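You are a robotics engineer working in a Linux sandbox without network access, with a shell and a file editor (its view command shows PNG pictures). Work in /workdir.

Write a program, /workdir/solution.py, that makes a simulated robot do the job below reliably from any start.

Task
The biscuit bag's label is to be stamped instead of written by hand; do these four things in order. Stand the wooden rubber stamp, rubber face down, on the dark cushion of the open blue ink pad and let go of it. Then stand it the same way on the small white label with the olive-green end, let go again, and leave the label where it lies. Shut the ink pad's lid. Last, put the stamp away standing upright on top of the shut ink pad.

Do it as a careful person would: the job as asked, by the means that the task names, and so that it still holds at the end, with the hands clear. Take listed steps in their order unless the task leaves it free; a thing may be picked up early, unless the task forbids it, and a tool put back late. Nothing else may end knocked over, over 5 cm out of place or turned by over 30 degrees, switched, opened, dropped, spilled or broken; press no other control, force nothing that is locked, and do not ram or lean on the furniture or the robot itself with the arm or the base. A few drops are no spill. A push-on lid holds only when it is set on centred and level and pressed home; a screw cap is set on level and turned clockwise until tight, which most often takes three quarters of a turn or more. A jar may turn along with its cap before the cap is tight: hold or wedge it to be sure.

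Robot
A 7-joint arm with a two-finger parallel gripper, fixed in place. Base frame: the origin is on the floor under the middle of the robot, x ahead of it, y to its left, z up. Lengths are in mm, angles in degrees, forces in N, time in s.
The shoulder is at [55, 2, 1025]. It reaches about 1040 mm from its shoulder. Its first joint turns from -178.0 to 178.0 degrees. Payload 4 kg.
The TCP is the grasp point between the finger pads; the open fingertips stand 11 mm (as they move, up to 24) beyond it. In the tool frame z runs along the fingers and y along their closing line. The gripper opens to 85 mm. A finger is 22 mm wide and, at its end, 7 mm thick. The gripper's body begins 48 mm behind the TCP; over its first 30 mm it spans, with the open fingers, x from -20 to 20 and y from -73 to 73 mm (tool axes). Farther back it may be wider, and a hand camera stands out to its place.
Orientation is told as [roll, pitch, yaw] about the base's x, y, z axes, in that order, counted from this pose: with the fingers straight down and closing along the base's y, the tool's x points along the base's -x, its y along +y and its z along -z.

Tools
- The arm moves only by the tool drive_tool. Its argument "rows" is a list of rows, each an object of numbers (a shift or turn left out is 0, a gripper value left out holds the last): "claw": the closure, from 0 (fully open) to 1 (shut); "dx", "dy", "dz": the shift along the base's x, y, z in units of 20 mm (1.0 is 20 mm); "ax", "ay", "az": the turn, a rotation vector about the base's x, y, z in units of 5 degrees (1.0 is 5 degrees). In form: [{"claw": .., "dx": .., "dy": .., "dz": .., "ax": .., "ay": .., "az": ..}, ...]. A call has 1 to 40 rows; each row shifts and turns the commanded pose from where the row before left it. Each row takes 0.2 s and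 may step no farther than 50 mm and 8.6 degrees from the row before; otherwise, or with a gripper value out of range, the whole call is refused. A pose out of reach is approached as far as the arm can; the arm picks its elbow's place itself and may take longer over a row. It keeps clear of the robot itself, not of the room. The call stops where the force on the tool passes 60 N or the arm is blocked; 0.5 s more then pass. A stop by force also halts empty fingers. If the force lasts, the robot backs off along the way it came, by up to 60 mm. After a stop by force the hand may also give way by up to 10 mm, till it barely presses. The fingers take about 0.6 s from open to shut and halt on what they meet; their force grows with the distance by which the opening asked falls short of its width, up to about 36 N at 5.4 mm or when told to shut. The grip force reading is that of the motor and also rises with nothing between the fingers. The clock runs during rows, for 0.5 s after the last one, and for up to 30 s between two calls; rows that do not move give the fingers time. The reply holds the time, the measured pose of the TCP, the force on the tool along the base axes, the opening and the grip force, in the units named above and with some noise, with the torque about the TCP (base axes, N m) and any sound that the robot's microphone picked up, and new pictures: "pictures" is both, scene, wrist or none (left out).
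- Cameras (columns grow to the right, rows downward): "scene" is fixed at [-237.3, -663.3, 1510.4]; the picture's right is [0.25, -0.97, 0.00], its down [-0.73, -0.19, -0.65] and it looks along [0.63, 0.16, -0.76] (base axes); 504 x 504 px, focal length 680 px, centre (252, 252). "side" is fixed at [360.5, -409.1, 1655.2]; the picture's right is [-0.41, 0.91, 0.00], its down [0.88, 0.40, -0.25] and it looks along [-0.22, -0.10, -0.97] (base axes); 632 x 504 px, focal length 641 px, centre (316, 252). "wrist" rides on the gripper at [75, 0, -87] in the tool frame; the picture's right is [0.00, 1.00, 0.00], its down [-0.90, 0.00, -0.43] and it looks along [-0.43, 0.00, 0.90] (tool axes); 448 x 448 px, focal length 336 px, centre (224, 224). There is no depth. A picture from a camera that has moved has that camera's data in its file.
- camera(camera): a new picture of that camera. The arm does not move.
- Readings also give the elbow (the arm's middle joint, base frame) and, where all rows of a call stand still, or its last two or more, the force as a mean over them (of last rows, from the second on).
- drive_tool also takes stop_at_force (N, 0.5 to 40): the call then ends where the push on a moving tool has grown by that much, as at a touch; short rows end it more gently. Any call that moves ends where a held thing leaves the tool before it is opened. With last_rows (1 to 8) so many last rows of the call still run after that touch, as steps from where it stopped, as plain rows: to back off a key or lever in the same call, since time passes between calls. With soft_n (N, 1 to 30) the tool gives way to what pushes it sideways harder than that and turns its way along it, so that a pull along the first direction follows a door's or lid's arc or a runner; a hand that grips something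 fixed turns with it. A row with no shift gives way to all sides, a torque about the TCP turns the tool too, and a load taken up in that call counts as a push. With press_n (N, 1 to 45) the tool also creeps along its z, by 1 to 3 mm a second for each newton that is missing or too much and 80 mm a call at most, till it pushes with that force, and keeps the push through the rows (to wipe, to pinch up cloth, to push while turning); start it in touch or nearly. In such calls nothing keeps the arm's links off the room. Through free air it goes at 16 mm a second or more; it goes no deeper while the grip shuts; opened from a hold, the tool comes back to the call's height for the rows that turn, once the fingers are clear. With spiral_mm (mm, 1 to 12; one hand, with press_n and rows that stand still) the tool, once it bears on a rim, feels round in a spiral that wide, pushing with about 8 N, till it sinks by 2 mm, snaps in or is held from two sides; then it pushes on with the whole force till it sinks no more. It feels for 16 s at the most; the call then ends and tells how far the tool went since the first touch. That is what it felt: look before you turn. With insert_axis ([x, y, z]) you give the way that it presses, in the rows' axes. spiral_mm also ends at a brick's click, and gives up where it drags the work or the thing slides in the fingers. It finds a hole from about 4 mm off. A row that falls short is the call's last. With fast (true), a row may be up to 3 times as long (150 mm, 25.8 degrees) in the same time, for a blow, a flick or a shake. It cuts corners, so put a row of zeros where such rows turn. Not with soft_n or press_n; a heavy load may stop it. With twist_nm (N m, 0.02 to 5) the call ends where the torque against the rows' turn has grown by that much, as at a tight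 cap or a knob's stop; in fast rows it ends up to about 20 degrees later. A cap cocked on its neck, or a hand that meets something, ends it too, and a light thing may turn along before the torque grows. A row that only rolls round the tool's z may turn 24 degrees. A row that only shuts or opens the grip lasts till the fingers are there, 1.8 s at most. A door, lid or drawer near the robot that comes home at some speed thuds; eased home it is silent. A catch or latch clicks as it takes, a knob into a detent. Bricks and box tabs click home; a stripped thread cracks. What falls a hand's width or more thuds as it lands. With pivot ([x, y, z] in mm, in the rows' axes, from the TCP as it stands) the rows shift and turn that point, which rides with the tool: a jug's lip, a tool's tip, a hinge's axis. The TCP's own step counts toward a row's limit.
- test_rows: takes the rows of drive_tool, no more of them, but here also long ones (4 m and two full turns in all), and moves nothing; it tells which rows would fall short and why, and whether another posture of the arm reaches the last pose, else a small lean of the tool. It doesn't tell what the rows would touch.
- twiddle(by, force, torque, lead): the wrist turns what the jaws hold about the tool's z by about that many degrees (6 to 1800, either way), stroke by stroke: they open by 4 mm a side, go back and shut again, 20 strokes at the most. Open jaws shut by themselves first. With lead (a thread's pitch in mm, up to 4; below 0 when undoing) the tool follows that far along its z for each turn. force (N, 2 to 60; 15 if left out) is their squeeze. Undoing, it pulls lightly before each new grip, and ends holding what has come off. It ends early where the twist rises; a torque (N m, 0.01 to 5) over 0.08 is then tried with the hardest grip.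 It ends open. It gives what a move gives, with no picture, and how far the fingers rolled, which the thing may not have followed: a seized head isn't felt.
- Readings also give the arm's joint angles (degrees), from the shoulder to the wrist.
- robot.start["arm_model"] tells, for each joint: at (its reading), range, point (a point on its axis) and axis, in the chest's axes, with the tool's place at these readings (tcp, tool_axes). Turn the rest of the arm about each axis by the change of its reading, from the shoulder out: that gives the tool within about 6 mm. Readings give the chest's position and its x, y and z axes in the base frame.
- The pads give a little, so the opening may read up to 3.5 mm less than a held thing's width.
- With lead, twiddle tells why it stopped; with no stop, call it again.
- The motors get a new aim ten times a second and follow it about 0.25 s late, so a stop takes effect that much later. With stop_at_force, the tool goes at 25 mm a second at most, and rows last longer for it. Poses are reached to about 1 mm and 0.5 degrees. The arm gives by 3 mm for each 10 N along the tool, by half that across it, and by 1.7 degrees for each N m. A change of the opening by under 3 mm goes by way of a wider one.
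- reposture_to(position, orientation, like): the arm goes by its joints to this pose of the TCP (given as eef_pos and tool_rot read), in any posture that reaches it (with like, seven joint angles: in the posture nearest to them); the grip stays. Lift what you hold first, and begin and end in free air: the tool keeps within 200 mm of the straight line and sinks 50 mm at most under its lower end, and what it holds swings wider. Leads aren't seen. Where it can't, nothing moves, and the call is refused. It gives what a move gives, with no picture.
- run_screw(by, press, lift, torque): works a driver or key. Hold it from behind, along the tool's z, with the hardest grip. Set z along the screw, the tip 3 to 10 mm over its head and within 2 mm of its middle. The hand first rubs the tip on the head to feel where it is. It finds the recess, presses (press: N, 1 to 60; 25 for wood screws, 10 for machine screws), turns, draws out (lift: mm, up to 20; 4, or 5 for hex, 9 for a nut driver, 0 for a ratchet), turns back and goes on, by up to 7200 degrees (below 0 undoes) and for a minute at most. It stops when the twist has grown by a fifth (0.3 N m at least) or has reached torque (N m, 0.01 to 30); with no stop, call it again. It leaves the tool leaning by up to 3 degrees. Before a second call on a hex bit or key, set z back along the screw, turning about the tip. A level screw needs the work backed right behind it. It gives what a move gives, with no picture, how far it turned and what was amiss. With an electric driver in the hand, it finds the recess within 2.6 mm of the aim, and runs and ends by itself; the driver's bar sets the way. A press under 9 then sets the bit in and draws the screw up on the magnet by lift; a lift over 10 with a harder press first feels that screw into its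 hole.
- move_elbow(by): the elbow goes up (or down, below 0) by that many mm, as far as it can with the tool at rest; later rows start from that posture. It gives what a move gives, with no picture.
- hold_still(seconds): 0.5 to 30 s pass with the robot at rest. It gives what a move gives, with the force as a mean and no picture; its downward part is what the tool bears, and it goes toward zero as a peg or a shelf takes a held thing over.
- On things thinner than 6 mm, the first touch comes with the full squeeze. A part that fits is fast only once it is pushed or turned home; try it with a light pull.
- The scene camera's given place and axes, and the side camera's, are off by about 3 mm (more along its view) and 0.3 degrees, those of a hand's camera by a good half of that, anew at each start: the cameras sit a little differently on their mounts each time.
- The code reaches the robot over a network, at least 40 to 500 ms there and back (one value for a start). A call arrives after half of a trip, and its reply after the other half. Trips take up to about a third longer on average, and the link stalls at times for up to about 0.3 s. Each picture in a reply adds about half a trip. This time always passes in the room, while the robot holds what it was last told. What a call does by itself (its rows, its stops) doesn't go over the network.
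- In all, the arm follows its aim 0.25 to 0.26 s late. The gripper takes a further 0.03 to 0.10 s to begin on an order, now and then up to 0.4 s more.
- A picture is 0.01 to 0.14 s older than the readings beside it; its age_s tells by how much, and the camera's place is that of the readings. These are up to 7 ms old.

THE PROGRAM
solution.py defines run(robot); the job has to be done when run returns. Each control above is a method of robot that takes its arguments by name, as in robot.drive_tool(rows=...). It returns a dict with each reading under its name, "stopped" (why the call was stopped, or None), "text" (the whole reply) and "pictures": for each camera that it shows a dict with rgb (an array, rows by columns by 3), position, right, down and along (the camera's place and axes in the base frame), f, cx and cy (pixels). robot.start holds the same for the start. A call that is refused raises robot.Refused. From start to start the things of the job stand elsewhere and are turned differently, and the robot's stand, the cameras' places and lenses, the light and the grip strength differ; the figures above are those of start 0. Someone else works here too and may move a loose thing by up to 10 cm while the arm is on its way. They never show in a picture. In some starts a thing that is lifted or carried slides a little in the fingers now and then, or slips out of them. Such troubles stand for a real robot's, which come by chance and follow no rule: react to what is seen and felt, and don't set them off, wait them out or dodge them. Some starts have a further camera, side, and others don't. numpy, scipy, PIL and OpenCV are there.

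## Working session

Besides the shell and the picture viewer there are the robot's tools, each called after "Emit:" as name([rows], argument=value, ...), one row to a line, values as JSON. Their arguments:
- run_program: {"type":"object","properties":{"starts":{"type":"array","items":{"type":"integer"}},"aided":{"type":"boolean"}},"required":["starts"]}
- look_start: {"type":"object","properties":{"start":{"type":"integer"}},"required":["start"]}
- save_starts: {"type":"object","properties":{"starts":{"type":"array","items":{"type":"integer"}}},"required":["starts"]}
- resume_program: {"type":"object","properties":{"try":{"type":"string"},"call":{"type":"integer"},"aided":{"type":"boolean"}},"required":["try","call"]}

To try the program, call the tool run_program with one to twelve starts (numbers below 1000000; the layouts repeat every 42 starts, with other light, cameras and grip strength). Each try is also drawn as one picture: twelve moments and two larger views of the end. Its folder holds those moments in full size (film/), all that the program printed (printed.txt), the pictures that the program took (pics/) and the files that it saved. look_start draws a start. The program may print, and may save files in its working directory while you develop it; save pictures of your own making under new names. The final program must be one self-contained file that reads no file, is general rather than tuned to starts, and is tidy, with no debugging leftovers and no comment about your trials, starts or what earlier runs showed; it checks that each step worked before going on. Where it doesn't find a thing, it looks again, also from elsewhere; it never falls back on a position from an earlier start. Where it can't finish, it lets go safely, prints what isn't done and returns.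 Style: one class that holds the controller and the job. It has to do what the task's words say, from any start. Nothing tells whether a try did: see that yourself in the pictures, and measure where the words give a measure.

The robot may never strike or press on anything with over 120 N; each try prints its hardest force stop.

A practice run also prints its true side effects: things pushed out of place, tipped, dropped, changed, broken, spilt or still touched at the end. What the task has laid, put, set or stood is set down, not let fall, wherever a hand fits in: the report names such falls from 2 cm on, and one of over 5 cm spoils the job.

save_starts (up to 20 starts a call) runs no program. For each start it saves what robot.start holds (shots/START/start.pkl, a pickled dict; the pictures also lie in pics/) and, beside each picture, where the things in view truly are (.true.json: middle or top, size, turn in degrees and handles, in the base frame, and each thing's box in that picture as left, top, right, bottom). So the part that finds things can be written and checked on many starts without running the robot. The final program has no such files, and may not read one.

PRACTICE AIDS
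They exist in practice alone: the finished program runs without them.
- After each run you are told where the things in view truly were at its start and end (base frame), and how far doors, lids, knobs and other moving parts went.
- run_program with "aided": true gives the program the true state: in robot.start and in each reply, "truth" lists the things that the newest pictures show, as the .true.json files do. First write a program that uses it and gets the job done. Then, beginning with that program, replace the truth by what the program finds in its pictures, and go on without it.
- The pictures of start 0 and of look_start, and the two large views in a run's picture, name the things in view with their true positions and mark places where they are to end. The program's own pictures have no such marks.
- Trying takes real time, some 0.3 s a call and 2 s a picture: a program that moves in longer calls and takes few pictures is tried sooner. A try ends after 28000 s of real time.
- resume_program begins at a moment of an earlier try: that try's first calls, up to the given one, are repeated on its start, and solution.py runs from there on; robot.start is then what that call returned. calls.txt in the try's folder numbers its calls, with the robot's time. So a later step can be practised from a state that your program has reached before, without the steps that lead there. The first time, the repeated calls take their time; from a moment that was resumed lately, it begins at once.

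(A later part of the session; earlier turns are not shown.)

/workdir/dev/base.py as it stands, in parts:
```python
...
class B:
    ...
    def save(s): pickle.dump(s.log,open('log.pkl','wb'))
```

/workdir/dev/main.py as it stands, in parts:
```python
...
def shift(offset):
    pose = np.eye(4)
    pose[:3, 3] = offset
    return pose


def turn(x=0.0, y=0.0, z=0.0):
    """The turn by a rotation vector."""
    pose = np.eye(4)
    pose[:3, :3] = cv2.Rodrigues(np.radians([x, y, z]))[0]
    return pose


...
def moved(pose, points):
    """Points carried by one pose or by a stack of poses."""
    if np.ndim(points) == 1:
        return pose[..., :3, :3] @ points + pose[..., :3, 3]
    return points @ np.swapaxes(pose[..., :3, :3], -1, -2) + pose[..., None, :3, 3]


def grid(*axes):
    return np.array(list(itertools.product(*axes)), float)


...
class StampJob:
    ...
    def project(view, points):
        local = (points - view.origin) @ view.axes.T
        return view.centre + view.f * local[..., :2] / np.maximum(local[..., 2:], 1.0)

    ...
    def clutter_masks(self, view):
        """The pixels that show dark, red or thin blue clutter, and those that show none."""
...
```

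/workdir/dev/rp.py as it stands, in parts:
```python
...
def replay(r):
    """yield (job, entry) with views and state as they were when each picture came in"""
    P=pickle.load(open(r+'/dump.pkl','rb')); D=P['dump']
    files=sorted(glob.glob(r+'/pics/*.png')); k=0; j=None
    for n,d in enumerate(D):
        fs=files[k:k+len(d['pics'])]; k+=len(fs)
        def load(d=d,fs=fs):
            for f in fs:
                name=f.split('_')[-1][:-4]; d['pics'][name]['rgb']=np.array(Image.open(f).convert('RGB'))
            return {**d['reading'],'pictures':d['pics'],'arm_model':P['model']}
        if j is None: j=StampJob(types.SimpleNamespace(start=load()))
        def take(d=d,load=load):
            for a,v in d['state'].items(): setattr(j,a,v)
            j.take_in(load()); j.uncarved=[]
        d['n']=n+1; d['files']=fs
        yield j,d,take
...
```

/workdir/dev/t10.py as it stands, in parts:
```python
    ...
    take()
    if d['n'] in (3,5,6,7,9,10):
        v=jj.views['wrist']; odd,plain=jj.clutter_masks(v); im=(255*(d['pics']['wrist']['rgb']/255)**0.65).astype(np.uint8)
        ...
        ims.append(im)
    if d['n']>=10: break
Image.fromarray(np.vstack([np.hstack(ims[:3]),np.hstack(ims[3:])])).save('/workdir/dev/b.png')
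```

Emit:
run_program(starts=[153,237,33333], aided=true)

```text
start 153: the program ran to its end; ended at 378 s after 127 calls; force stops 0; side effects: none; picture: runs/017_start153/film.png
truly, at the start (base frame, mm): rubber stamp middle [146.0, -538.0, 789.0], turned 123.0 degrees; ink pad middle [288.0, -581.0, 757.0], turned 171.0 degrees; sticky label middle [161.0, -793.0, 752.0], turned 172.0 degrees; ink pad lid middle [280.0, -638.0, 788.0], turned to 115.1 degrees (shut 0.0, open 180.0); blue marker pen middle [257.0, -727.0, 822.0], turned -102.0 degrees; mesh pen holder middle [219.0, -728.0, 796.0], turned -131.0 degrees; blue marker cap middle [246.0, -739.0, 768.0], turned -102.0 degrees; backing paper middle [161.0, -793.0, 750.0], turned 172.0 degrees
truly, at the end (base frame, mm): rubber stamp middle [165.0, -793.0, 791.0], turned 173.0 degrees; ink pad middle [289.0, -578.0, 757.0], turned 173.0 degrees; ink pad lid middle [289.0, -578.0, 765.0], turned to -0.0 degrees (shut 0.0, open 180.0); blue marker pen middle [260.0, -736.0, 821.0], turned -110.0 degrees; mesh pen holder middle [220.0, -737.0, 796.0], turned -129.0 degrees; blue marker cap middle [246.0, -747.0, 768.0], turned -110.0 degrees; kitchen scale tare button middle [659.0, -533.0, 769.0], slid to -0.0 (shut 0.0, open 2.0)
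truly, parts that move: ink pad lid turns from 0 (shut) to 180 (open) degrees: 115.1 at the start, -0 to 115.2 on the way, -0 at the end; kitchen scale tare button slides from 0 (shut) to 2 (open) mm: -0 at the start, -0 to -0 on the way, -0 at the end
Done: find the ink pad, the label and the stamp.
Done: stand the stamp on the cushion.
Done: stand the stamp on the label.
Done: shut the lid.
Stopped: the stamp would not stand on the lid. Not done: stand the stamp on the shut ink pad.

start 237: the program ran to its end; ended at 212 s after 59 calls; force stops 0; side effects: none; picture: runs/017_start237/film.png
truly, at the start (base frame, mm): rubber stamp middle [146.0, -538.0, 789.0], turned 123.0 degrees; ink pad middle [289.0, -581.0, 757.0], turned 171.0 degrees; sticky label middle [161.0, -793.0, 752.0], turned 172.0 degrees; ink pad lid middle [280.0, -638.0, 788.0], turned to 115.1 degrees (shut 0.0, open 180.0); blue marker pen middle [258.0, -727.0, 822.0], turned -102.0 degrees; mesh pen holder middle [219.0, -728.0, 796.0], turned -131.0 degrees; blue marker cap middle [247.0, -738.0, 768.0], turned -102.0 degrees
truly, at the end (base frame, mm): rubber stamp middle [290.0, -578.0, 805.0], turned -6.0 degrees; ink pad middle [289.0, -578.0, 757.0], turned 173.0 degrees; sticky label middle [161.0, -793.0, 752.0], turned 172.0 degrees; ink pad lid middle [289.0, -578.0, 765.0], turned to -0.0 degrees (shut 0.0, open 180.0); blue marker pen middle [258.0, -727.0, 822.0], turned -102.0 degrees; mesh pen holder middle [219.0, -728.0, 796.0], turned -131.0 degrees; blue marker cap middle [247.0, -738.0, 768.0], turned -102.0 degrees; backing paper middle [161.0, -793.0, 750.0], turned 172.0 degrees; kitchen scale tare button middle [659.0, -533.0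, 769.0], slid to -0.0 (shut 0.0, open 2.0)
truly, parts that move: ink pad lid turns from 0 (shut) to 180 (open) degrees: 115.1 at the start, -0 to 115.2 on the way, -0 at the end; kitchen scale tare button slides from 0 (shut) to 2 (open) mm: -0 at the start, -0 to -0 on the way, -0 at the end
Done: find the ink pad, the label and the stamp.
Done: stand the stamp on the cushion.
Done: stand the stamp on the label.
Done: shut the lid.
Done: stand the stamp on the shut ink pad.

start 33333: the program ran to its end; ended at 285 s after 82 calls; force stops 0; side effects: none; picture: runs/017_start33333/film.png
truly, at the start (base frame, mm): rubber stamp middle [146.0, -538.0, 789.0], turned 123.0 degrees; ink pad middle [288.0, -581.0, 757.0], turned 171.0 degrees; sticky label middle [161.0, -793.0, 752.0], turned 172.0 degrees; ink pad lid middle [280.0, -638.0, 788.0], turned to 115.1 degrees (shut 0.0, open 180.0)
truly, at the end (base frame, mm): rubber stamp middle [290.0, -579.0, 805.0], turned -167.0 degrees; ink pad middle [289.0, -578.0, 757.0], turned 173.0 degrees; sticky label middle [152.0, -795.0, 752.0], turned -175.0 degrees; ink pad lid middle [289.0, -578.0, 765.0], turned to -0.0 degrees (shut 0.0, open 180.0); blue marker pen middle [271.0, -713.0, 822.0], turned -110.0 degrees; mesh pen holder middle [234.0, -716.0, 796.0], turned -129.0 degrees; blue marker cap middle [261.0, -725.0, 768.0], turned -110.0 degrees; backing paper middle [152.0, -795.0, 750.0], turned -175.0 degrees; kitchen scale tare button middle [659.0, -533.0, 769.0], slid to -0.0 (shut 0.0, open 2.0)
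truly, parts that move: ink pad lid turns from 0 (shut) to 180 (open) degrees: 115.1 at the start, -0 to 115.3 on the way, -0 at the end; kitchen scale tare button slides from 0 (shut) to 2 (open) mm: -0 at the start, -0 to -0 on the way, -0 at the end
Done: find the ink pad, the label and the stamp.
Done: stand the stamp on the cushion.
Done: stand the stamp on the label.
Done: shut the lid.
Done: stand the stamp on the shut ink pad.
```

```bash
cd /workdir; cut -c1-235 runs/017_start33333/log.txt | grep -v "spot\|loose" | sed -n '/>transfer label/,$p' | head -100
```

```text
 100.7 p17  >transfer label
 100.7 p17   >plan_transfer label
 100.7 p17   <plan_transfer {'attitude': [[-1.0, 0.0, 0.0], [-0.0, -0.41, -0.91]], 'depth': array([1.]), 'skew': np.int64(0)} 2.9s
 100.7 p17   >pick
 107.6 p18    drive n=12 op=58.0  -> [ 290.  -553.   881.2] z[-0.   -0.41 -0.91] roll -29 off 2.3/0.3 w=58.3 g=0.0 F=[0.7, 1.1, 0.8] j=[-65, 36, -5, 95, 28, 31, -50] 
 107.6 p18    see stamp True [ 287.4 -582.1  764.6] yaw 161.2 tilt 1.1 ERR [-1.3  0.6  0.6] 0.2 truetilt 0 
 111.4 p19    drive n=11 op=None {'stop_at_force': 6} -> [ 288.  -579.8  825.7] z[-0.   -0.41 -0.91] roll -27 off 1.2/0.3 w=58.3 g=0.1 F=[0.5, -0.4, 0.6] j=[-65, 43, -2, 92, 30, 26, -51] 
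 111.4 p19    see stamp True [ 287.9 -581.   764.6] yaw 161.3 tilt 1.2 ERR [-0.9  1.9  0.6] 0.3 truetilt 0 
 113.0 p19    drive n=1 op=None {'stop_at_force': 6} -> [ 288.4 -578.8  827.2] z[-0.   -0.41 -0.91] roll -27 off 1.4/0.3 w=58.3 g=0.2 F=[-0.6, 1.0, -0.5] j=[-65, 43, -2, 92, 30, 26, -51] 
 114.5 p19    drive n=2 op=38.0  -> [ 288.4 -578.8  827.2] z[-0.   -0.41 -0.91] roll -27 off 1.4/0.3 w=38.3 g=0.1 F=[0.3, 0.1, 0.3] j=[-65, 43, -2, 92, 30, 26, -51] 
 115.9 p19    drive n=2 op=0  -> [ 288.5 -578.8  827.4] z[-0.   -0.41 -0.91] roll -27 off 1.4/0.3 w=31.3 g=25.6 F=[0.4, -0.3, 1.0] j=[-65, 43, -2, 93, 30, 26, -51] 
 117.7 p20    drive n=5 op=None  -> [ 289.6 -578.6  851. ] z[-0.   -0.41 -0.91] roll -27 off 2.2/0.3 w=31.3 g=26.4 F=[-0.5, -0.3, -0.6] j=[-66, 41, -4, 91, 28, 29, -49] 
 117.7 p20    held True [ 289.1 -581.5  787.7] yaw 160.7 tilt 2.0 ERR [-1.2  1.8 -0.3] -0.3 truetilt 0 knob [-0.2  1.   2.5]
 117.7 p20   <pick True 1.1s
 117.7 p20   >place label 0
 125.4 p21    drive n=26 op=None  -> [ 104.8 -744.6  849.9] z[ 0.   -0.37 -0.93] roll 8 off 2.6/0.3 w=31.3 g=25.7 F=[0.8, -0.6, 0.1] j=[-95, 57, -20, 58, 25, 47, -6] 
 125.4 p21    held True [  99.3 -745.   786.7] yaw 172.9 tilt 4.7 ERR [-0.5  1.7 -0.4] -0.1 truetilt 5 knob [-0.2  0.5  2.5]
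 125.4 p21    see label True [ 161.1 -792.3  750.3] yaw 172.4 tilt 0.0 ERR [0.1 0.7 0.3] 0.4 truetilt 0 
 129.6 p22    drive n=10 op=None  -> [ 166.1 -789.4  839.8] z[ 0.02 -0.38 -0.93] roll 4 off 2.6/0.7 w=31.3 g=26.1 F=[0.0, 0.2, -0.2] j=[-88, 66, -22, 41, 26, 54, -7] 
 129.6 p22    held True [ 162.1 -790.7  776.5] yaw 172.4 tilt 3.6 ERR [-0.4  1.3  0.5] -0.6 truetilt 4 knob [0.3 0.2 2.7]
 129.6 p22    see label False  
 129.6 p22    >has_moved label
 129.6 p24    <has_moved False 1.5s
 129.6 p24    >set_down
 134.2 p24     drive n=17 op=None {'stop_at_force': 4} -> [ 166.4 -790.1  829.4] z[ 0.02 -0.38 -0.93] roll 4 off 31.9/0.6 w=31.3 g=25.8 F=[-0.3, 0.5, 1.2] j=[-88, 66, -21, 41, 26, 54, -7] STOP in row 7: the force on the tool changed by
 134.2 p24     !!! MOVED sticky label [161.0, -793.0, 752.0] -> [153.0, -795.0, 752.0] 
 134.2 p24     !!! MOVED backing paper [161.0, -793.0, 750.0] -> [153.0, -795.0, 750.0] 
 134.2 p24     !!! MOVED mesh pen holder [219.0, -728.0, 796.0] -> [223.0, -727.0, 796.0] 
 134.2 p24     !!! MOVED blue marker cap [246.0, -738.0, 768.0] -> [250.0, -735.0, 768.0] 
 134.2 p24     !!! MOVED blue marker pen [257.0, -727.0, 822.0] -> [261.0, -724.0, 822.0] 
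 135.7 p24     drive n=2 op=58.0  -> [ 166.5 -789.9  829.4] z[ 0.02 -0.38 -0.93] roll 4 off 0.2/0.0 w=58.4 g=0.0 F=[-0.4, 0.1, 1.0] j=[-88, 66, -21, 41, 26, 54, -7] 
 137.5 p25     drive n=5 op=None  -> [ 165.4 -767.3  885.3] z[ 0.02 -0.38 -0.93] roll 3 off 0.5/0.0 w=58.4 g=0.0 F=[0.4, 0.2, -0.3] j=[-89, 59, -21, 47, 25, 55, -7] 
 137.5 p25    <set_down True 0.1s
 137.5 p25   <place True 5.1s
 137.5 p25   see stamp True [ 168.6 -793.3  750.4] yaw -4.9 tilt 0.7 ERR [-0.2  1.1  0.4] 0.1 truetilt 1 
 137.5 p25  <transfer False 9.3s
 137.5 p25  >transfer cushion
 137.5 p25   >plan_transfer cushion
 137.5 p25   <plan_transfer {'attitude': [[-0.86, 0.47, -0.21], [0.08, -0.28, -0.96]], 'depth': array([1.]), 'skew': np.int64(170)} 3.7s
 137.5 p25   >pick
 145.0 p26    drive n=12 op=58.0  -> [ 164.4 -776.1  869.1] z[ 0.07 -0.28 -0.96] roll -37 off 0.9/0.4 w=58.4 g=0.1 F=[0.2, -0.2, 0.3] j=[-87, 66, -17, 30, 14, 68, -41] 
 145.0 p26    see stamp True [ 169.9 -793.6  750.4] yaw -5.8 tilt 1.5 ERR [1.7 1.  0.4] -0.8 truetilt 1 
 148.6 p27    drive n=11 op=None {'stop_at_force': 6} -> [ 171.6 -791.5  812.1] z[ 0.07 -0.28 -0.96] roll -37 off 1.1/0.4 w=58.4 g=0.1 F=[0.1, 0.7, 0.0] j=[-86, 73, -16, 26, 14, 66, -40] 
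 148.6 p27    see stamp True [ 169.6 -792.9  750.6] yaw -4.9 tilt 2.2 ERR [2.  1.7 0.6] 0.1 truetilt 1 
 149.9 p27    drive n=1 op=None {'stop_at_force': 6} -> [ 171.5 -791.6  812.3] z[ 0.07 -0.28 -0.96] roll -37 off 1.1/0.4 w=58.4 g=0.0 F=[-0.2, -0.3, -0.3] j=[-86, 73, -16, 26, 14, 66, -40] 
 151.3 p27    drive n=2 op=38.0  -> [ 171.6 -791.5  812.3] z[ 0.07 -0.28 -0.96] roll -37 off 1.2/0.4 w=38.3 g=0.1 F=[0.8, 0.6, 0.4] j=[-86, 73, -16, 26, 14, 66, -40] 
 152.7 p27    drive n=2 op=0  -> [ 171.6 -791.5  812.5] z[ 0.07 -0.28 -0.96] roll -37 off 1.1/0.4 w=30.0 g=25.5 F=[0.4, 0.6, -0.3] j=[-86, 73, -16, 26, 14, 66, -40] 
 154.6 p28    drive n=5 op=None  -> [ 170.9 -791.6  836. ] z[ 0.07 -0.28 -0.96] roll -37 off 1.2/0.4 w=30.0 g=26.0 F=[-0.3, -0.2, -1.2] j=[-86, 72, -16, 23, 14, 69, -40] 
 154.6 p28    held True [ 169.4 -794.   775.5] yaw -5.4 tilt 2.1 ERR [0.6 0.8 1.5] -0.4 truetilt 1 knob [ 0.9 -1.  -0.1]
 154.6 p28   <pick True 1.0s
 154.6 p28   >place cushion 170
 163.3 p29    drive n=32 op=None  -> [ 303.7 -547.4  859.7] z[ 0.04 -0.27 -0.96] roll -71 off 1.0/0.3 w=30.0 g=26.2 F=[0.6, -0.3, -0.2] j=[-68, 40, -7, 88, 15, 38, -81] 
 163.3 p29    held True [ 302.1 -548.8  803.7] yaw -18.4 tilt 2.8 ERR [-1.6 -1.6  5.7] -0.4 truetilt 2 knob [ 5.6 -1.9 -3.8]
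 163.3 p29    see pad True [ 288.1 -580.5  750.3] yaw 171.3 tilt 0.0 ERR [0.1 0.5 0.3] 0.3 truetilt 0 lid 116
 166.4 p30    drive n=6 op=None  -> [ 289.9 -575.7  843.8] z[ 0.03 -0.31 -0.95] roll -69 off 1.3/0.3 w=30.0 g=25.8 F=[-0.5, 0.2, -0.1] j=[-68, 43, -5, 86, 17, 35, -80] 
 166.4 p30    held True [ 287.5 -578.1  784.1] yaw -18.1 tilt 1.1 ERR [0.1 1.3 2.1] -0.1 truetilt 1 knob [ 2.4 -0.4 -0.7]
 166.4 p30    see pad True [ 288.  -579.3  750.3] yaw 171.4 tilt 0.0 ERR [0.  1.7 0.3] 0.4 truetilt 0 lid 117
 166.4 p30    >set_down
 169.9 p30     drive n=16 op=None {'stop_at_force': 4} -> [ 289.1 -577.6  826.2] z[ 0.02 -0.3  -0.95] roll -69 off 20.1/0.9 w=30.0 g=25.9 F=[-0.8, -1.0, 0.5] j=[-69, 45, -6, 86, 19, 34, -83] STOP in row 10: the force on the tool change
 171.5 p30     drive n=2 op=58.0  -> [ 290.4 -576.7  826.2] z[ 0.03 -0.3  -0.95] roll -69 off 1.6/0.5 w=57.7 g=0.3 F=[-0.6, -0.3, 0.1] j=[-69, 44, -6, 87, 18, 33, -83] 
 173.3 p31     drive n=5 op=None  -> [ 288.  -559.7  883.8] z[ 0.03 -0.3  -0.95] roll -70 off 0.6/0.5 w=57.7 g=0.0 F=[0.4, -0.1, 0.1] j=[-70, 38, -7, 87, 16, 39, -81] 
 173.3 p31    <set_down True 0.1s
 173.3 p31   <place True 3.1s
 173.3 p31   see stamp True [ 287.5 -579.4  764.5] yaw 160.2 tilt 1.8 ERR [0.6 1.1 0.5] -0.8 truetilt 0 
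 173.3 p31   see pad True [ 288.3 -579.   750.4] yaw 171.2 tilt 0.0 ERR [0.3 2.  0.4] 0.2 truetilt 0 lid 117
 173.3 p31  <transfer True 8.1s
 173.3 p31  >transfer label
 173.3 p31   >plan_transfer label
 173.3 p31   <plan_transfer {'attitude': [[-1.0, 0.0, 0.0], [-0.0, -0.41, -0.91]], 'depth': array([1.]), 'skew': np.int64(0)} 1.6s
 173.3 p31   >pick
 179.0 p32    drive n=13 op=58.0  -> [ 289.2 -553.2  881.3] z[ 0.   -0.4  -0.92] roll -29 off 0.6/0.6 w=57.7 g=0.0 F=[0.3, -0.1, -0.5] j=[-70, 36, -12, 94, 34, 34, -54] 
 179.0 p32    see stamp True [ 286.4 -580.6  764.6] yaw 161.2 tilt 1.4 ERR [-1.3  0.2  0.6] 0.2 truetilt 0 
 182.6 p33    drive n=11 op=None {'stop_at_force': 6} -> [ 287.4 -578.6  825.5] z[ 0.   -0.4  -0.92] roll -27 off 1.1/0.7 w=57.7 g=0.1 F=[0.4, -0.8, 0.1] j=[-69, 44, -8, 92, 35, 28, -55] 
 182.6 p33    see stamp True [ 286.9 -579.4  764.6] yaw 161.4 tilt 1.1 ERR [-1.1  1.4  0.6] 0.4 truetilt 0 
 184.0 p33    drive n=1 op=None {'stop_at_force': 6} -> [ 286.  -578.2  827.3] z[ 0.   -0.4  -0.92] roll -27 off 0.5/0.6 w=57.7 g=0.1 F=[0.2, -0.7, -0.4] j=[-69, 43, -8, 92, 35, 28, -55] 
 185.4 p33    drive n=2 op=38.0  -> [ 286.1 -578.3  827.4] z[ 0.   -0.4  -0.92] roll -27 off 0.4/0.6 w=37.5 g=0.1 F=[-0.1, 0.0, 0.4] j=[-69, 43, -8, 92, 35, 28, -55] 
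 186.9 p33    drive n=2 op=0  -> [ 286.1 -578.3  827.5] z[ 0.   -0.4  -0.92] roll -27 off 0.4/0.6 w=31.2 g=25.7 F=[0.5, 0.7, 0.2] j=[-69, 43, -8, 92, 35, 28, -55] 
 188.7 p34    drive n=5 op=None  -> [ 285.5 -577.6  851.3] z[ 0.   -0.4  -0.92] roll -27 off 1.0/0.6 w=31.2 g=25.3 F=[-0.8, -0.3, -0.8] j=[-71, 41, -12, 91, 35, 31, -54] 
 188.7 p34    held True [ 285.1 -579.6  788.1] yaw 160.9 tilt 2.0 ERR [-1.1  1.7  0.1] -0.1 truetilt 0 knob [-0.9  0.7  2. ]
 188.7 p34   <pick True 0.9s
 188.7 p34   >place label 0
 195.7 p35    drive n=26 op=None  -> [ 105.7 -747.3  848.9] z[ 0.01 -0.35 -0.94] roll 8 off 1.7/0.4 w=31.2 g=25.8 F=[0.9, -0.3, -1.0] j=[-97, 59, -28, 55, 32, 51, -8] 
 195.7 p35    held True [ 100.5 -745.8  785.9] yaw 173.4 tilt 4.5 ERR [-0.6  1.4 -0.2] 0.4 truetilt 5 knob [-1.1  0.4  1.9]
 195.7 p35    see label True [ 152.3 -793.4  750.4] yaw -174.5 tilt 0.0 ERR [-0.7  0.6  0.4] 0.5 truetilt 0 
 199.6 p36    drive n=9 op=None  -> [ 156.8 -792.7  839.3] z[ 0.1  -0.34 -0.94] roll 18 off 0.6/0.5 w=31.2 g=25.9 F=[-0.8, 0.4, 0.2] j=[-92, 69, -32, 35, 30, 60, 8] 
 199.6 p36    held True [ 152.3 -792.6  775.9] yaw -175.6 tilt 3.7 ERR [-1.2  1.1 -0.2] -0.6 truetilt 4 knob [-0.8  0.6  2.4]
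 199.6 p36    see label False  
 199.6 p36    >has_moved label
 199.6 p38    <has_moved False 1.6s
 199.6 p38    >set_down
 199.6 p38     !!! MOVED mesh pen holder [223.0, -726.0, 796.0] -> [226.0, -723.0, 796.0] 
 199.6 p38     !!! MOVED blue marker cap [250.0, -734.0, 768.0] -> [253.0, -731.0, 768.0] 
 199.6 p38     !!! MOVED blue marker pen [261.0, -723.0, 822.0] -> [264.0, -720.0, 822.0] 
 205.1 p38     drive n=17 op=None {'stop_at_force': 4} -> [ 157.6 -792.6  815.8] z[ 0.1  -0.34 -0.94] roll 19 off 18.1/1.0 w=31.2 g=26.0 F=[-0.2, -0.1, 0.3] j=[-93, 70, -32, 37, 30, 57, 8] STOP in row 11: the force on the tool changed 
 205.1 p38     !!! MOVED mesh pen holder [226.0, -723.0, 796.0] -> [234.0, -716.0, 796.0] 
 205.1 p38     !!! MOVED blue marker cap [253.0, -731.0, 768.0] -> [261.0, -725.0, 768.0] 
 205.1 p38     !!! MOVED blue marker pen [264.0, -720.0, 822.0] -> [271.0, -714.0, 822.0] 
 206.7 p38     drive n=2 op=58.0  -> [ 157.5 -792.7  815.9] z[ 0.1  -0.34 -0.94] roll 19 off 0.2/0.1 w=58.4 g=0.1 F=[0.8, 0.9, 0.4] j=[-93, 70, -32, 37, 30, 57, 8] 
 208.6 p39     drive n=5 op=None  -> [ 150.6 -771.7  873.8] z[ 0.1  -0.34 -0.94] roll 19 off 2.2/0.1 w=58.4 g=0.0 F=[0.1, 0.7, 1.0] j=[-94, 63, -32, 43, 29, 59, 8] 
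 208.6 p39    <set_down True 0.1s
```

```bash
cd /workdir; sed -i "s/if d\['n'\] in (3,5,6,7,9,10)/if d['n'] in eval(sys.argv[3])/; s/if d\['n'\]>=10: break/if d['n']>=max(eval(sys.argv[3])): break/" dev/t10.py; cut -c1-200 runs/017_start33333/log.txt | grep -v "spot\|loose" | head -24; python dev/t10.py runs/017_start33333 17 "(5,6,7,8,9,10)"
```

```text
   0.0 p1   >find pad
   4.9 p2    drive n=13 op=85.0  -> [ 335.9 -557.8  976.4] z[-0.35 -0.2  -0.91] roll -98 off 0.5/0.2 w=85.4 g=0.0 F=[0.4, 0.4, -0.4] j=[-50, 49, 5, 49, 20, 85, -98] 
   4.9 p2    see pad True [ 289.  -579.1  750.3] yaw 171.3 tilt 0.0 ERR [1.  1.9 0.3] 0.3 truetilt 0 lid 116
   4.9 p2   >find label
  10.2 p3    drive n=12 op=85.0  -> [ 172.  -740.8  969. ] z[-0.14 -0.38 -0.91] roll -34 off 2.2/0.1 w=85.4 g=0.1 F=[0.2, -0.8, 0.3] j=[-78, 52, -7, 45, 21, 65, -41] 
  10.2 p3    see label True [ 160.1 -792.3  750.3] yaw 172.2 tilt 0.0 ERR [-0.9  0.7  0.3] 0.2 truetilt 0 
  10.2 p3   >find stamp
  16.7 p4    drive n=13 op=85.0  -> [ 149.8 -485.2  968.6] z[-0.07 -0.4  -0.91] roll -28 off 0.6/0.1 w=85.4 g=0.0 F=[0.3, -0.6, 0.6] j=[-81, 17, -11, 108, 24, 37, -45] 
  16.7 p4    see stamp True [ 145.4 -536.4  750.3] yaw 123.5 tilt 0.4 ERR [-0.6  1.3  0.3] 0.5 truetilt 0 
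  16.7 p4   >look_round
  25.8 p5    drive n=30 op=85.0  -> [ 245.1 -700.2  971.6] z[-0.33 -0.42 -0.85] roll 93 off 0.9/0.1 w=85.4 g=0.1 F=[-0.3, -0.4, 0.4] j=[-72, 54, -25, 48, 52, 75, 77] 
  33.3 p6    drive n=28 op=85.0  -> [ 122.3 -690.4  984.8] z[ 0.22 -0.62 -0.75] roll 20 off 1.3/0.1 w=85.4 g=0.1 F=[0.8, 0.3, -0.8] j=[-108, 36, -28, 87, 8, 21, 14] 
  41.5 p7    drive n=31 op=85.0  -> [  49.3 -732.7  972.9] z[ 0.46 -0.28 -0.84] roll -87 off 2.4/0.2 w=85.4 g=0.1 F=[-0.8, -0.6, 0.2] j=[-104, 56, -4, 38, -28, 76, -82] 
  41.5 p7   >look_round
  46.3 p8    drive n=39 op=85.0  -> [  97.8 -544.8  974.1] z[ 0.27  0.43 -0.86] roll -14 off 275.3/149.3 w=85.4 g=0.0 F=[-0.6, 0.6, 0.8] j=[-98, 62, -19, 27, -1, 118, -23] 
  53.4 p9    drive n=28 op=85.0  -> [ 372.3 -557.   975.2] z[-0.39 -0.32 -0.86] roll 86 off 0.8/0.2 w=85.4 g=0.1 F=[-0.1, 0.4, 0.6] j=[-60, 54, -39, 50, 59, 94, 71] 
  60.8 p10   drive n=28 op=85.0  -> [ 199.1 -536.2  970.8] z[ 0.47 -0.57 -0.67] roll 41 off 1.2/0.3 w=85.4 g=0.1 F=[-0.6, -0.2, 0.0] j=[-132, 35, -58, 116, 14, 3, 27] 
  69.4 p11   drive n=33 op=85.0  -> [ 161.6 -631.7  976.5] z[ 0.5   0.   -0.87] roll -85 off 1.5/0.3 w=85.4 g=0.0 F=[-0.2, -0.5, 0.4] j=[-98, 51, -8, 48, -24, 84, -84] 
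  69.4 p11  >transfer cushion
  69.4 p11   >plan_transfer cushion
  69.4 p11   <plan_transfer {'attitude': [[-0.34, 0.94, 0.0], [0.0, 0.0, -1.0]], 'depth': array([1.]), 'skew': np.int64(350)} 2.5s
  69.4 p11   >pick
  75.3 p12    drive n=11 op=58.0  -> [ 146.  -536.5  872.7] z[-0. -0. -1.] roll -80 off 0.8/0.1 w=58.0 g=0.1 F=[-0.4, -0.1, 1.3] j=[-80, 41, 1, 80, -1, 59, -78] 
  75.3 p12    see stamp True [ 147.9 -536.6  750.3] yaw 123.1 tilt 0.5 ERR [2.2 1.3 0.3] 0.1 truetilt 0 
```

View /workdir/dev/a.png

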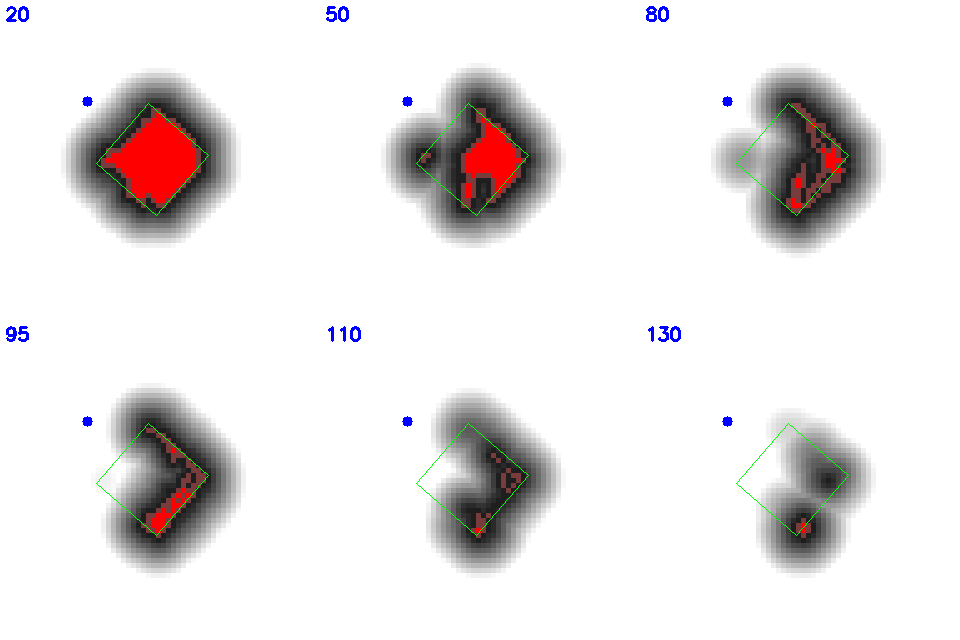

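View /workdir/dev/b.png

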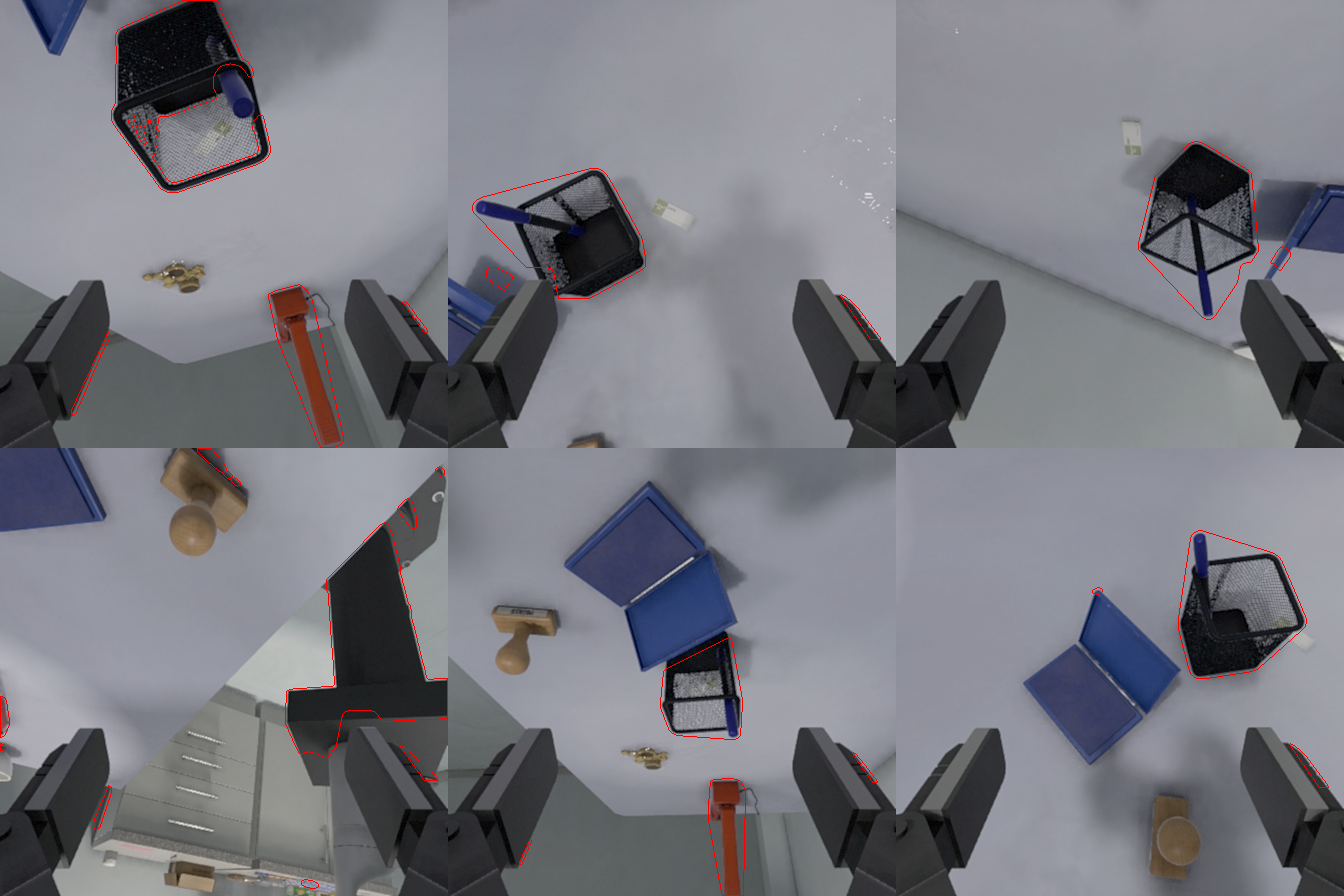

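```bash
cd /workdir; cut -c1-235 runs/017_start153/log.txt | grep -v "spot\|loose" | sed -n '/>transfer label/,$p' | head -96
```

```text
 102.0 p17  >transfer label
 102.0 p17   >plan_transfer label
 102.0 p17   <plan_transfer {'attitude': [[-0.76, 0.61, -0.21], [0.03, -0.29, -0.96]], 'depth': array([1.]), 'skew': np.int64(180)} 2.9s
 102.0 p17   >pick
 108.0 p18    drive n=7 op=58.0  -> [ 288.6 -563.7  884.2] z[ 0.03 -0.29 -0.96] roll -66 off 0.5/0.2 w=58.4 g=0.0 F=[0.3, 0.4, 0.5] j=[-66, 38, -2, 85, 10, 41, -72] 
 108.0 p18    see stamp True [ 289.2 -582.9  764.6] yaw -9.3 tilt 1.9 ERR [0.1 0.1 0.6] -1.3 truetilt 0 
 111.9 p19    drive n=10 op=None {'stop_at_force': 6} -> [ 290.2 -580.1  826.8] z[ 0.03 -0.29 -0.96] roll -65 off 1.1/0.2 w=58.4 g=0.1 F=[1.1, 0.4, -0.2] j=[-67, 45, -2, 85, 11, 35, -73] 
 111.9 p19    see stamp True [ 289.6 -582.1  764.6] yaw -8.3 tilt 1.0 ERR [0.1 0.3 0.6] -0.3 truetilt 0 
 113.6 p19    drive n=1 op=None {'stop_at_force': 6} -> [ 290.8 -581.7  826.9] z[ 0.03 -0.29 -0.96] roll -65 off 0.8/0.3 w=58.4 g=0.2 F=[-0.8, -0.1, 0.1] j=[-67, 45, -2, 84, 11, 35, -73] 
 115.1 p19    drive n=2 op=38.0  -> [ 290.8 -581.7  826.8] z[ 0.03 -0.29 -0.96] roll -65 off 0.7/0.3 w=38.1 g=0.0 F=[1.1, 0.5, 0.3] j=[-67, 45, -2, 84, 11, 35, -73] 
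 116.6 p19    drive n=2 op=0  -> [ 290.8 -581.7  826.9] z[ 0.03 -0.29 -0.96] roll -65 off 0.8/0.2 w=30.6 g=38.1 F=[0.6, -0.7, 0.8] j=[-67, 45, -2, 84, 11, 35, -73] 
 118.5 p20    drive n=5 op=None  -> [ 290.5 -581.9  850.7] z[ 0.03 -0.29 -0.96] roll -65 off 0.5/0.3 w=30.6 g=38.0 F=[-0.6, 1.2, -0.3] j=[-67, 43, -2, 83, 11, 38, -72] 
 118.5 p20    held True [ 290.  -583.8  789.8] yaw -8.7 tilt 0.4 ERR [ 0.2 -0.6  1.8] -0.7 truetilt 0 knob [ 1.3 -0.9  0.4]
 118.5 p20   <pick True 1.3s
 118.5 p20   >place label 180
 126.7 p21    drive n=26 op=None  -> [ 100.7 -746.7  848.9] z[ 0.06 -0.28 -0.96] roll -42 off 1.3/0.4 w=30.1 g=37.8 F=[0.2, 0.9, -0.6] j=[-92, 60, -11, 48, 8, 56, -45] 
 126.7 p21    held True [  99.1 -746.   788.7] yaw -10.6 tilt 2.1 ERR [-1.   0.6  1.7] -0.6 truetilt 3 knob [ 2.4  0.2 -0.4]
 126.7 p21    see label True [ 160.7 -793.4  750.5] yaw 172.4 tilt 0.0 ERR [-0.3 -0.4  0.5] 0.4 truetilt 0 
 130.8 p22    drive n=9 op=None  -> [ 166.1 -791.2  836.3] z[ 0.01 -0.31 -0.95] roll -45 off 1.2/0.5 w=30.1 g=37.7 F=[0.1, 0.9, 0.0] j=[-83, 69, -7, 29, 10, 64, -47] 
 130.8 p22    held True [ 160.5 -792.3  776.9] yaw -7.8 tilt 3.9 ERR [-0.8  0.6  1.8] -0.8 truetilt 4 knob [ 2.2  0.1 -1. ]
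 130.8 p22    see label False  
 130.8 p22    >has_moved label
 130.8 p24    <has_moved False 0.3s
 130.8 p24    >set_down
 135.7 p24     drive n=18 op=None {'stop_at_force': 4} -> [ 167.  -792.3  813.6] z[ 0.01 -0.3  -0.95] roll -45 off 19.8/0.2 w=30.1 g=37.8 F=[-0.1, -0.4, 1.0] j=[-83, 71, -7, 29, 10, 63, -47] STOP in row 12: the force on the tool change
 137.4 p24     drive n=2 op=58.0  -> [ 166.6 -791.4  813.7] z[ 0.01 -0.3  -0.95] roll -45 off 1.0/0.0 w=58.4 g=0.0 F=[-1.1, 0.5, 0.0] j=[-83, 71, -7, 30, 10, 62, -48] 
 139.4 p25     drive n=5 op=None  -> [ 165.5 -773.7  870.2] z[ 0.01 -0.3  -0.95] roll -45 off 1.3/0.0 w=58.4 g=0.1 F=[-0.1, -0.4, -0.4] j=[-83, 64, -7, 34, 9, 64, -48] 
 139.4 p25    <set_down True 0.1s
 139.4 p25   <place True 4.3s
 139.4 p25   see stamp True [ 161.6 -793.3  750.8] yaw 171.5 tilt 4.6 ERR [-0.3  0.2 -1.4] -1.5 truetilt 4 
 139.4 p25   see label False  
 139.4 p25   >has_moved label
 139.4 p27   <has_moved False 0.7s
 139.4 p27  <transfer True 9.7s
 139.4 p27  >find pad
 148.4 p30   drive n=15 op=85.0  -> [ 297.7 -527.   917.4] z[-0.07 -0.4  -0.91] roll -43 off 1.1/0.3 w=85.3 g=0.1 F=[0.5, -0.4, 0.6] j=[-58, 32, -2, 93, 27, 40, -61] 
 148.4 p30   see pad True [ 288.2 -581.   750.5] yaw 171.6 tilt 0.0 ERR [ 0.2 -0.   0.5] 0.6 truetilt 0 lid 116
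 148.4 p30  >push_lid
 148.4 p30   >plan_push
 148.4 p30   <plan_push (array([-0.24, -0.17, -0.96]), -38) 8.2s
 160.4 p31   drive n=11 op=0  -> [ 325.1 -690.3  829.7] z[-0.23 -0.17 -0.96] roll -38 off 1.0/0.5 w=0.0 g=30.5 F=[-0.1, -0.5, -0.5] j=[-63, 76, -3, 13, 20, 88, -38] 
 160.4 p31   see pad False  
 160.4 p31   !!! MOVED ink pad lid [280.0, -638.0, 788.0] -> [289.0, -578.0, 765.0] -0.0
 172.2 p31   drive n=39 op=None {'stop_at_force': 8} -> [ 333.9 -564.5  791.8] z[-0.24 -0.16 -0.96] roll -44 off 6.5/0.5 w=0.0 g=31.1 F=[0.4, -0.4, 1.5] j=[-57, 57, -3, 65, 22, 60, -55] STOP in row 40: the force on the tool changed by 
 173.6 p31   drive n=2 op=None  -> [ 333.9 -564.   805.8] z[-0.23 -0.17 -0.96] roll -44 off 1.1/0.1 w=0.0 g=30.6 F=[0.1, -0.2, -0.5] j=[-57, 56, -3, 64, 22, 61, -55] 
 175.4 p31   drive n=5 op=None  -> [ 348.5 -554.1  863.7] z[-0.23 -0.17 -0.96] roll -46 off 0.9/0.1 w=0.0 g=30.6 F=[0.0, -0.3, -1.0] j=[-56, 52, -3, 62, 20, 68, -54] 
 175.4 p31  >find pad
 179.6 p34   drive n=6 op=85.0  -> [ 298.8 -524.7  916.9] z[-0.07 -0.4  -0.91] roll -44 off 1.4/0.2 w=85.6 g=0.0 F=[0.0, 0.6, -0.3] j=[-57, 32, 0, 94, 26, 40, -61] 
 179.6 p34   see pad True [ 288.4 -578.   750.5] yaw 173.8 tilt 0.0 ERR [-0.6  0.   0.5] 0.8 truetilt 0 lid 1
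 179.6 p34  >transfer lid
 179.6 p34   >plan_transfer lid
 179.6 p34   <plan_transfer {'attitude': [[-0.98, -0.17, 0.0], [0.07, -0.4, -0.91]], 'depth': array([1.]), 'skew': np.int64(350)} 1.5s
 179.6 p34   >pick
 185.6 p35    drive n=15 op=58.0  -> [ 162.3 -768.3  866.5] z[ 0.07 -0.4  -0.91] roll 3 off 0.8/0.3 w=58.4 g=0.0 F=[-0.9, -0.2, 0.0] j=[-90, 58, -18, 53, 19, 47, -7] 
 185.6 p35    see stamp True [ 161.5 -792.7  750.7] yaw -7.4 tilt 3.8 ERR [-0.9  0.6 -1.4] -0.4 truetilt 4 
 187.4 p37    drive n=10 op=None {'stop_at_force': 6} -> [ 161.1 -772.8  862.3] z[ 0.08 -0.41 -0.91] roll 3 off 53.6/0.6 w=58.4 g=0.0 F=[0.8, -0.2, -0.6] j=[-90, 59, -18, 52, 18, 47, -6] STOP in row 3: the force on the tool changed by 
 189.6 p38    drive n=5 op=None  -> [ 156.5 -747.8  917.2] z[ 0.08 -0.41 -0.91] roll 3 off 0.6/0.0 w=58.4 g=0.0 F=[1.0, -0.8, 0.1] j=[-91, 52, -18, 56, 17, 49, -6] 
 189.6 p38   <pick False 0.8s
 189.6 p38   >find stamp
 193.1 p41    drive n=4 op=85.0  -> [ 152.8 -738.5  918.4] z[ 0.07 -0.4  -0.91] roll 3 off 0.2/0.1 w=85.4 g=0.1 F=[0.0, -0.5, 0.6] j=[-91, 51, -18, 58, 17, 49, -6] 
 193.1 p41    see stamp True [ 161.4 -792.3  750.7] yaw -7.1 tilt 4.3 ERR [-0.7  0.2 -1.4] -0.1 truetilt 4 
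 193.1 p41   >find pad
 198.7 p44    drive n=13 op=85.0  -> [ 271.1 -527.   917.9] z[ 0.13 -0.38 -0.91] roll -3 off 0.4/0.3 w=85.4 g=0.0 F=[-0.7, 0.0, 0.7] j=[-79, 29, -17, 100, 21, 29, -20] 
 198.7 p44    see pad True [ 288.9 -577.8  750.5] yaw 173.7 tilt 0.0 ERR [-0.1  0.2  0.5] 0.7 truetilt 0 lid 1
 198.7 p44  <transfer False 5.0s
 198.7 p44  >transfer lid
 198.7 p44   >plan_transfer lid
 198.7 p44   <plan_transfer {'attitude': [[-0.98, 0.17, 0.0], [-0.07, -0.4, -0.91]], 'depth': array([1.]), 'skew': np.int64(180)} 2.5s
 198.7 p44   >pick
 205.7 p45    drive n=15 op=58.0  -> [ 170.7 -768.5  867.5] z[-0.07 -0.4  -0.91] roll -22 off 0.6/0.2 w=58.4 g=0.1 F=[0.5, 0.3, -0.8] j=[-81, 59, -7, 49, 18, 52, -30] 
 205.7 p45    see stamp True [ 161.1 -793.2  750.7] yaw -7.3 tilt 4.1 ERR [-1.1  0.2 -1.4] -0.3 truetilt 4 
 209.1 p47    drive n=10 op=None {'stop_at_force': 6} -> [ 165.7 -789.3  828.7] z[-0.07 -0.4  -0.91] roll -21 off 16.5/0.4 w=58.4 g=0.0 F=[-0.6, 0.2, 0.5] j=[-81, 64, -6, 44, 18, 50, -29] STOP in row 10: the force on the tool changed b
 211.4 p48    drive n=5 op=None  -> [ 170.5 -764.1  883.7] z[-0.07 -0.4  -0.91] roll -22 off 1.3/0.1 w=58.4 g=0.0 F=[-0.2, -0.2, 0.2] j=[-81, 57, -6, 50, 17, 52, -30] 
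 211.4 p48   <pick False 0.8s
 211.4 p48   >find stamp
 215.8 p51    drive n=5 op=85.0  -> [ 171.9 -739.9  919.9] z[-0.08 -0.4  -0.91] roll -23 off 1.6/0.4 w=85.2 g=0.1 F=[-0.1, -0.3, -0.2] j=[-80, 51, -5, 55, 17, 53, -31] 
 215.8 p51    see stamp True [ 161.5 -792.3  750.7] yaw -7.2 tilt 4.0 ERR [-0.8  0.1 -1.4] -0.2 truetilt 4 
 215.8 p51   >find pad
 221.5 p54    drive n=13 op=85.0  -> [ 282.9 -518.3  919.1] z[ 0.06 -0.4  -0.91] roll -18 off 1.1/0.5 w=85.2 g=0.0 F=[-0.8, 0.1, 0.0] j=[-69, 28, -8, 100, 23, 31, -35] 
 221.5 p54    see pad True [ 288.9 -577.9  750.5] yaw 173.7 tilt 0.0 ERR [-0.1  0.1  0.5] 0.7 truetilt 0 lid 1
 221.5 p54  <transfer False 6.9s
 221.5 p54  >transfer lid
 221.5 p54   >plan_transfer lid
 221.5 p54   <plan_transfer {'attitude': [[-0.98, 0.17, 0.0], [-0.07, -0.4, -0.91]], 'depth': array([1.]), 'skew': np.int64(180)} 2.6s
 221.5 p54   >pick
 228.7 p55    drive n=15 op=58.0  -> [ 170.6 -769.7  868.2] z[-0.07 -0.4  -0.91] roll -22 off 1.5/0.3 w=58.4 g=0.1 F=[-0.2, 0.7, 0.1] j=[-80, 59, -5, 48, 16, 52, -29] 
 228.7 p55    see stamp True [ 161.  -793.4  750.7] yaw -7.3 tilt 4.1 ERR [-1.3  0.1 -1.4] -0.3 truetilt 4 
 228.7 p55    !!! MOVED blue marker pen [255.0, -727.0, 822.0] -> [257.0, -730.0, 824.0] 
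 232.6 p57    drive n=10 op=None {'stop_at_force': 6} -> [ 165.9 -793.2  822.6] z[-0.06 -0.4  -0.91] roll -21 off 10.2/0.6 w=58.4 g=0.3 F=[-0.6, -0.1, 1.1] j=[-81, 65, -6, 43, 17, 50, -28] STOP in row 11: the force on the tool changed 
 234.9 p58    drive n=5 op=None  -> [ 170.1 -769.3  877.4] z[-0.06 -0.4  -0.91] roll -22 off 0.6/0.1 w=58.4 g=0.1 F=[0.5, 0.7, 0.4] j=[-81, 58, -6, 48, 16, 52, -29] 
 234.9 p58   <pick False 1.1s
 234.9 p58   >find stamp
 239.8 p61    drive n=5 op=85.0  -> [ 171.9 -740.2  918.3] z[-0.07 -0.4  -0.91] roll -23 off 0.7/0.2 w=85.1 g=0.0 F=[0.2, -0.3, -0.4] j=[-80, 52, -5, 54, 16, 53, -30] 
 239.8 p61    see stamp True [ 161.1 -792.4  750.6] yaw -7.3 tilt 4.1 ERR [-1.2  0.  -1.5] -0.3 truetilt 4 
 239.8 p61   >find pad
 245.2 p64    drive n=13 op=85.0  -> [ 282.5 -519.1  918.2] z[ 0.07 -0.4  -0.91] roll -18 off 0.6/0.3 w=85.1 g=0.0 F=[0.5, 0.4, -0.3] j=[-68, 28, -8, 100, 22, 30, -35] 
```

```bash
cd /workdir; cat > dev/t12.py <<'E'
import sys; sys.path.insert(0,'/workdir/dev')
from rp import *
pts=np.vstack([grid(np.linspace(-w,w,9),np.linspace(-w,w,9),[z]) for z,w in ((10,30),(30,31),(50,32),(70,34),(88,35))])
bad=[];n=0
for r in sys.argv[1:]:
    if not os.path.exists(r+'/dump.pkl'): continue
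    try:
      for j,d,take in replay(r):
        take()
        t=d['truth'].get('mesh pen holder')
        if not t or not j.table_measured and d['n']>1: continue
        if d['n']==1: j.table=750
        H=shift((*t['centre'][:2],750))@turn(z=t['yaw'])
        for name in d['pics']:
            v=j.views[name]; odd,plain=j.clutter_masks(v); n+=1
            P=moved(H,pts); P=P[(P-v.origin)@v.axes[2]>10]
            at=j.project(v,P).T[::-1]
            f=ndimage.map_coordinates(plain.astype(np.uint8),at,order=0).sum()/len(pts)
            if f>0.015:
                print(r,d['n'],name,round(f,3))
                im=(255*(d['pics'][name]['rgb']/255)**0.65).astype(np.uint8)
                cv2.drawContours(im,cv2.findContours((~plain).astype(np.uint8),cv2.RETR_LIST,cv2.CHAIN_APPROX_NONE)[0],-1,(255,0,0),1)
                im=cv2.resize(im,(336,336)); cv2.putText(im,f"{r[5:]} {d['n']}",(3,14),0,.5,(255,255,0),1); bad.append((f,im))
    except Exception as e: print(r,'ERR',e)
print(n,'views',len(bad),'bad')
bad.sort(key=lambda e:-e[0]); ims=[b[1] for b in bad[:12]]; ims+=[np.zeros((336,336,3),np.uint8)]*(12-len(ims))
Image.fromarray(np.vstack([np.hstack(ims[i:i+4]) for i in (0,4,8)])).save('/workdir/dev/b.png')
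E
time python dev/t12.py runs/01[0-1]_* runs/01[3467]_*
```

```text
runs/010_start101 4 wrist 0.059
runs/010_start102 35 wrist 0.091
runs/010_start107 18 wrist 0.057
runs/010_start107 21 wrist 0.044
runs/010_start108 26 wrist 0.02
runs/010_start110 35 wrist 0.022
runs/010_start111 13 wrist 0.062
runs/010_start111 37 wrist 0.017
runs/010_start111 53 wrist 0.04
runs/010_start112 17 wrist 0.032
runs/010_start112 18 wrist 0.027
runs/011_start0 21 wrist 0.032
runs/011_start0 24 wrist 0.091
runs/011_start0 34 wrist 0.02
runs/011_start0 36 wrist 0.017
runs/011_start111 16 wrist 0.037
runs/011_start7 17 wrist 0.022
runs/013_start12 ERR 'side'
runs/013_start13 ERR 'side'
runs/013_start14 ERR 'side'
runs/013_start15 ERR 'side'
runs/014_start14 31 wrist 0.138
runs/014_start14 32 wrist 0.059
runs/014_start22 4 wrist 0.086
runs/014_start22 50 scene 0.02
runs/014_start37 4 wrist 0.064
runs/014_start37 31 wrist 0.017
runs/016_start153 20 wrist 0.044
runs/016_start153 32 wrist 0.035
runs/016_start153 47 wrist 0.04
runs/016_start153 59 wrist 0.042
runs/016_start153 74 wrist 0.044
runs/016_start153 89 wrist 0.047
runs/016_start153 113 wrist 0.042
runs/016_start237 20 wrist 0.062
runs/016_start237 36 wrist 0.04
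runs/016_start237 48 wrist 0.044
runs/016_start237 64 wrist 0.054
runs/016_start237 76 wrist 0.052
runs/016_start237 88 wrist 0.04
runs/016_start237 100 wrist 0.037
runs/016_start237 112 wrist 0.047
runs/016_start69 32 wrist 0.047
runs/017_start153 5 wrist 0.296
runs/017_start153 11 wrist 0.294
runs/017_start153 44 wrist 0.022
runs/017_start153 45 wrist 0.044
runs/017_start153 48 wrist 0.057
runs/017_start153 55 wrist 0.047
runs/017_start153 58 wrist 0.047
runs/017_start153 65 wrist 0.069
runs/017_start153 68 wrist 0.072
runs/017_start153 75 wrist 0.069
runs/017_start153 78 wrist 0.077
runs/017_start153 85 wrist 0.044
runs/017_start153 88 wrist 0.042
runs/017_start153 95 wrist 0.067
runs/017_start153 98 wrist 0.069
runs/017_start153 105 wrist 0.059
runs/017_start153 108 wrist 0.072
runs/017_start237 11 wrist 0.309
runs/017_start33333 5 wrist 0.259
runs/017_start33333 11 wrist 0.262
runs/017_start33333 44 wrist 0.094
1616 views 60 bad
real	2m32.062s
user	2m23.023s
sys	0m5.165s
```

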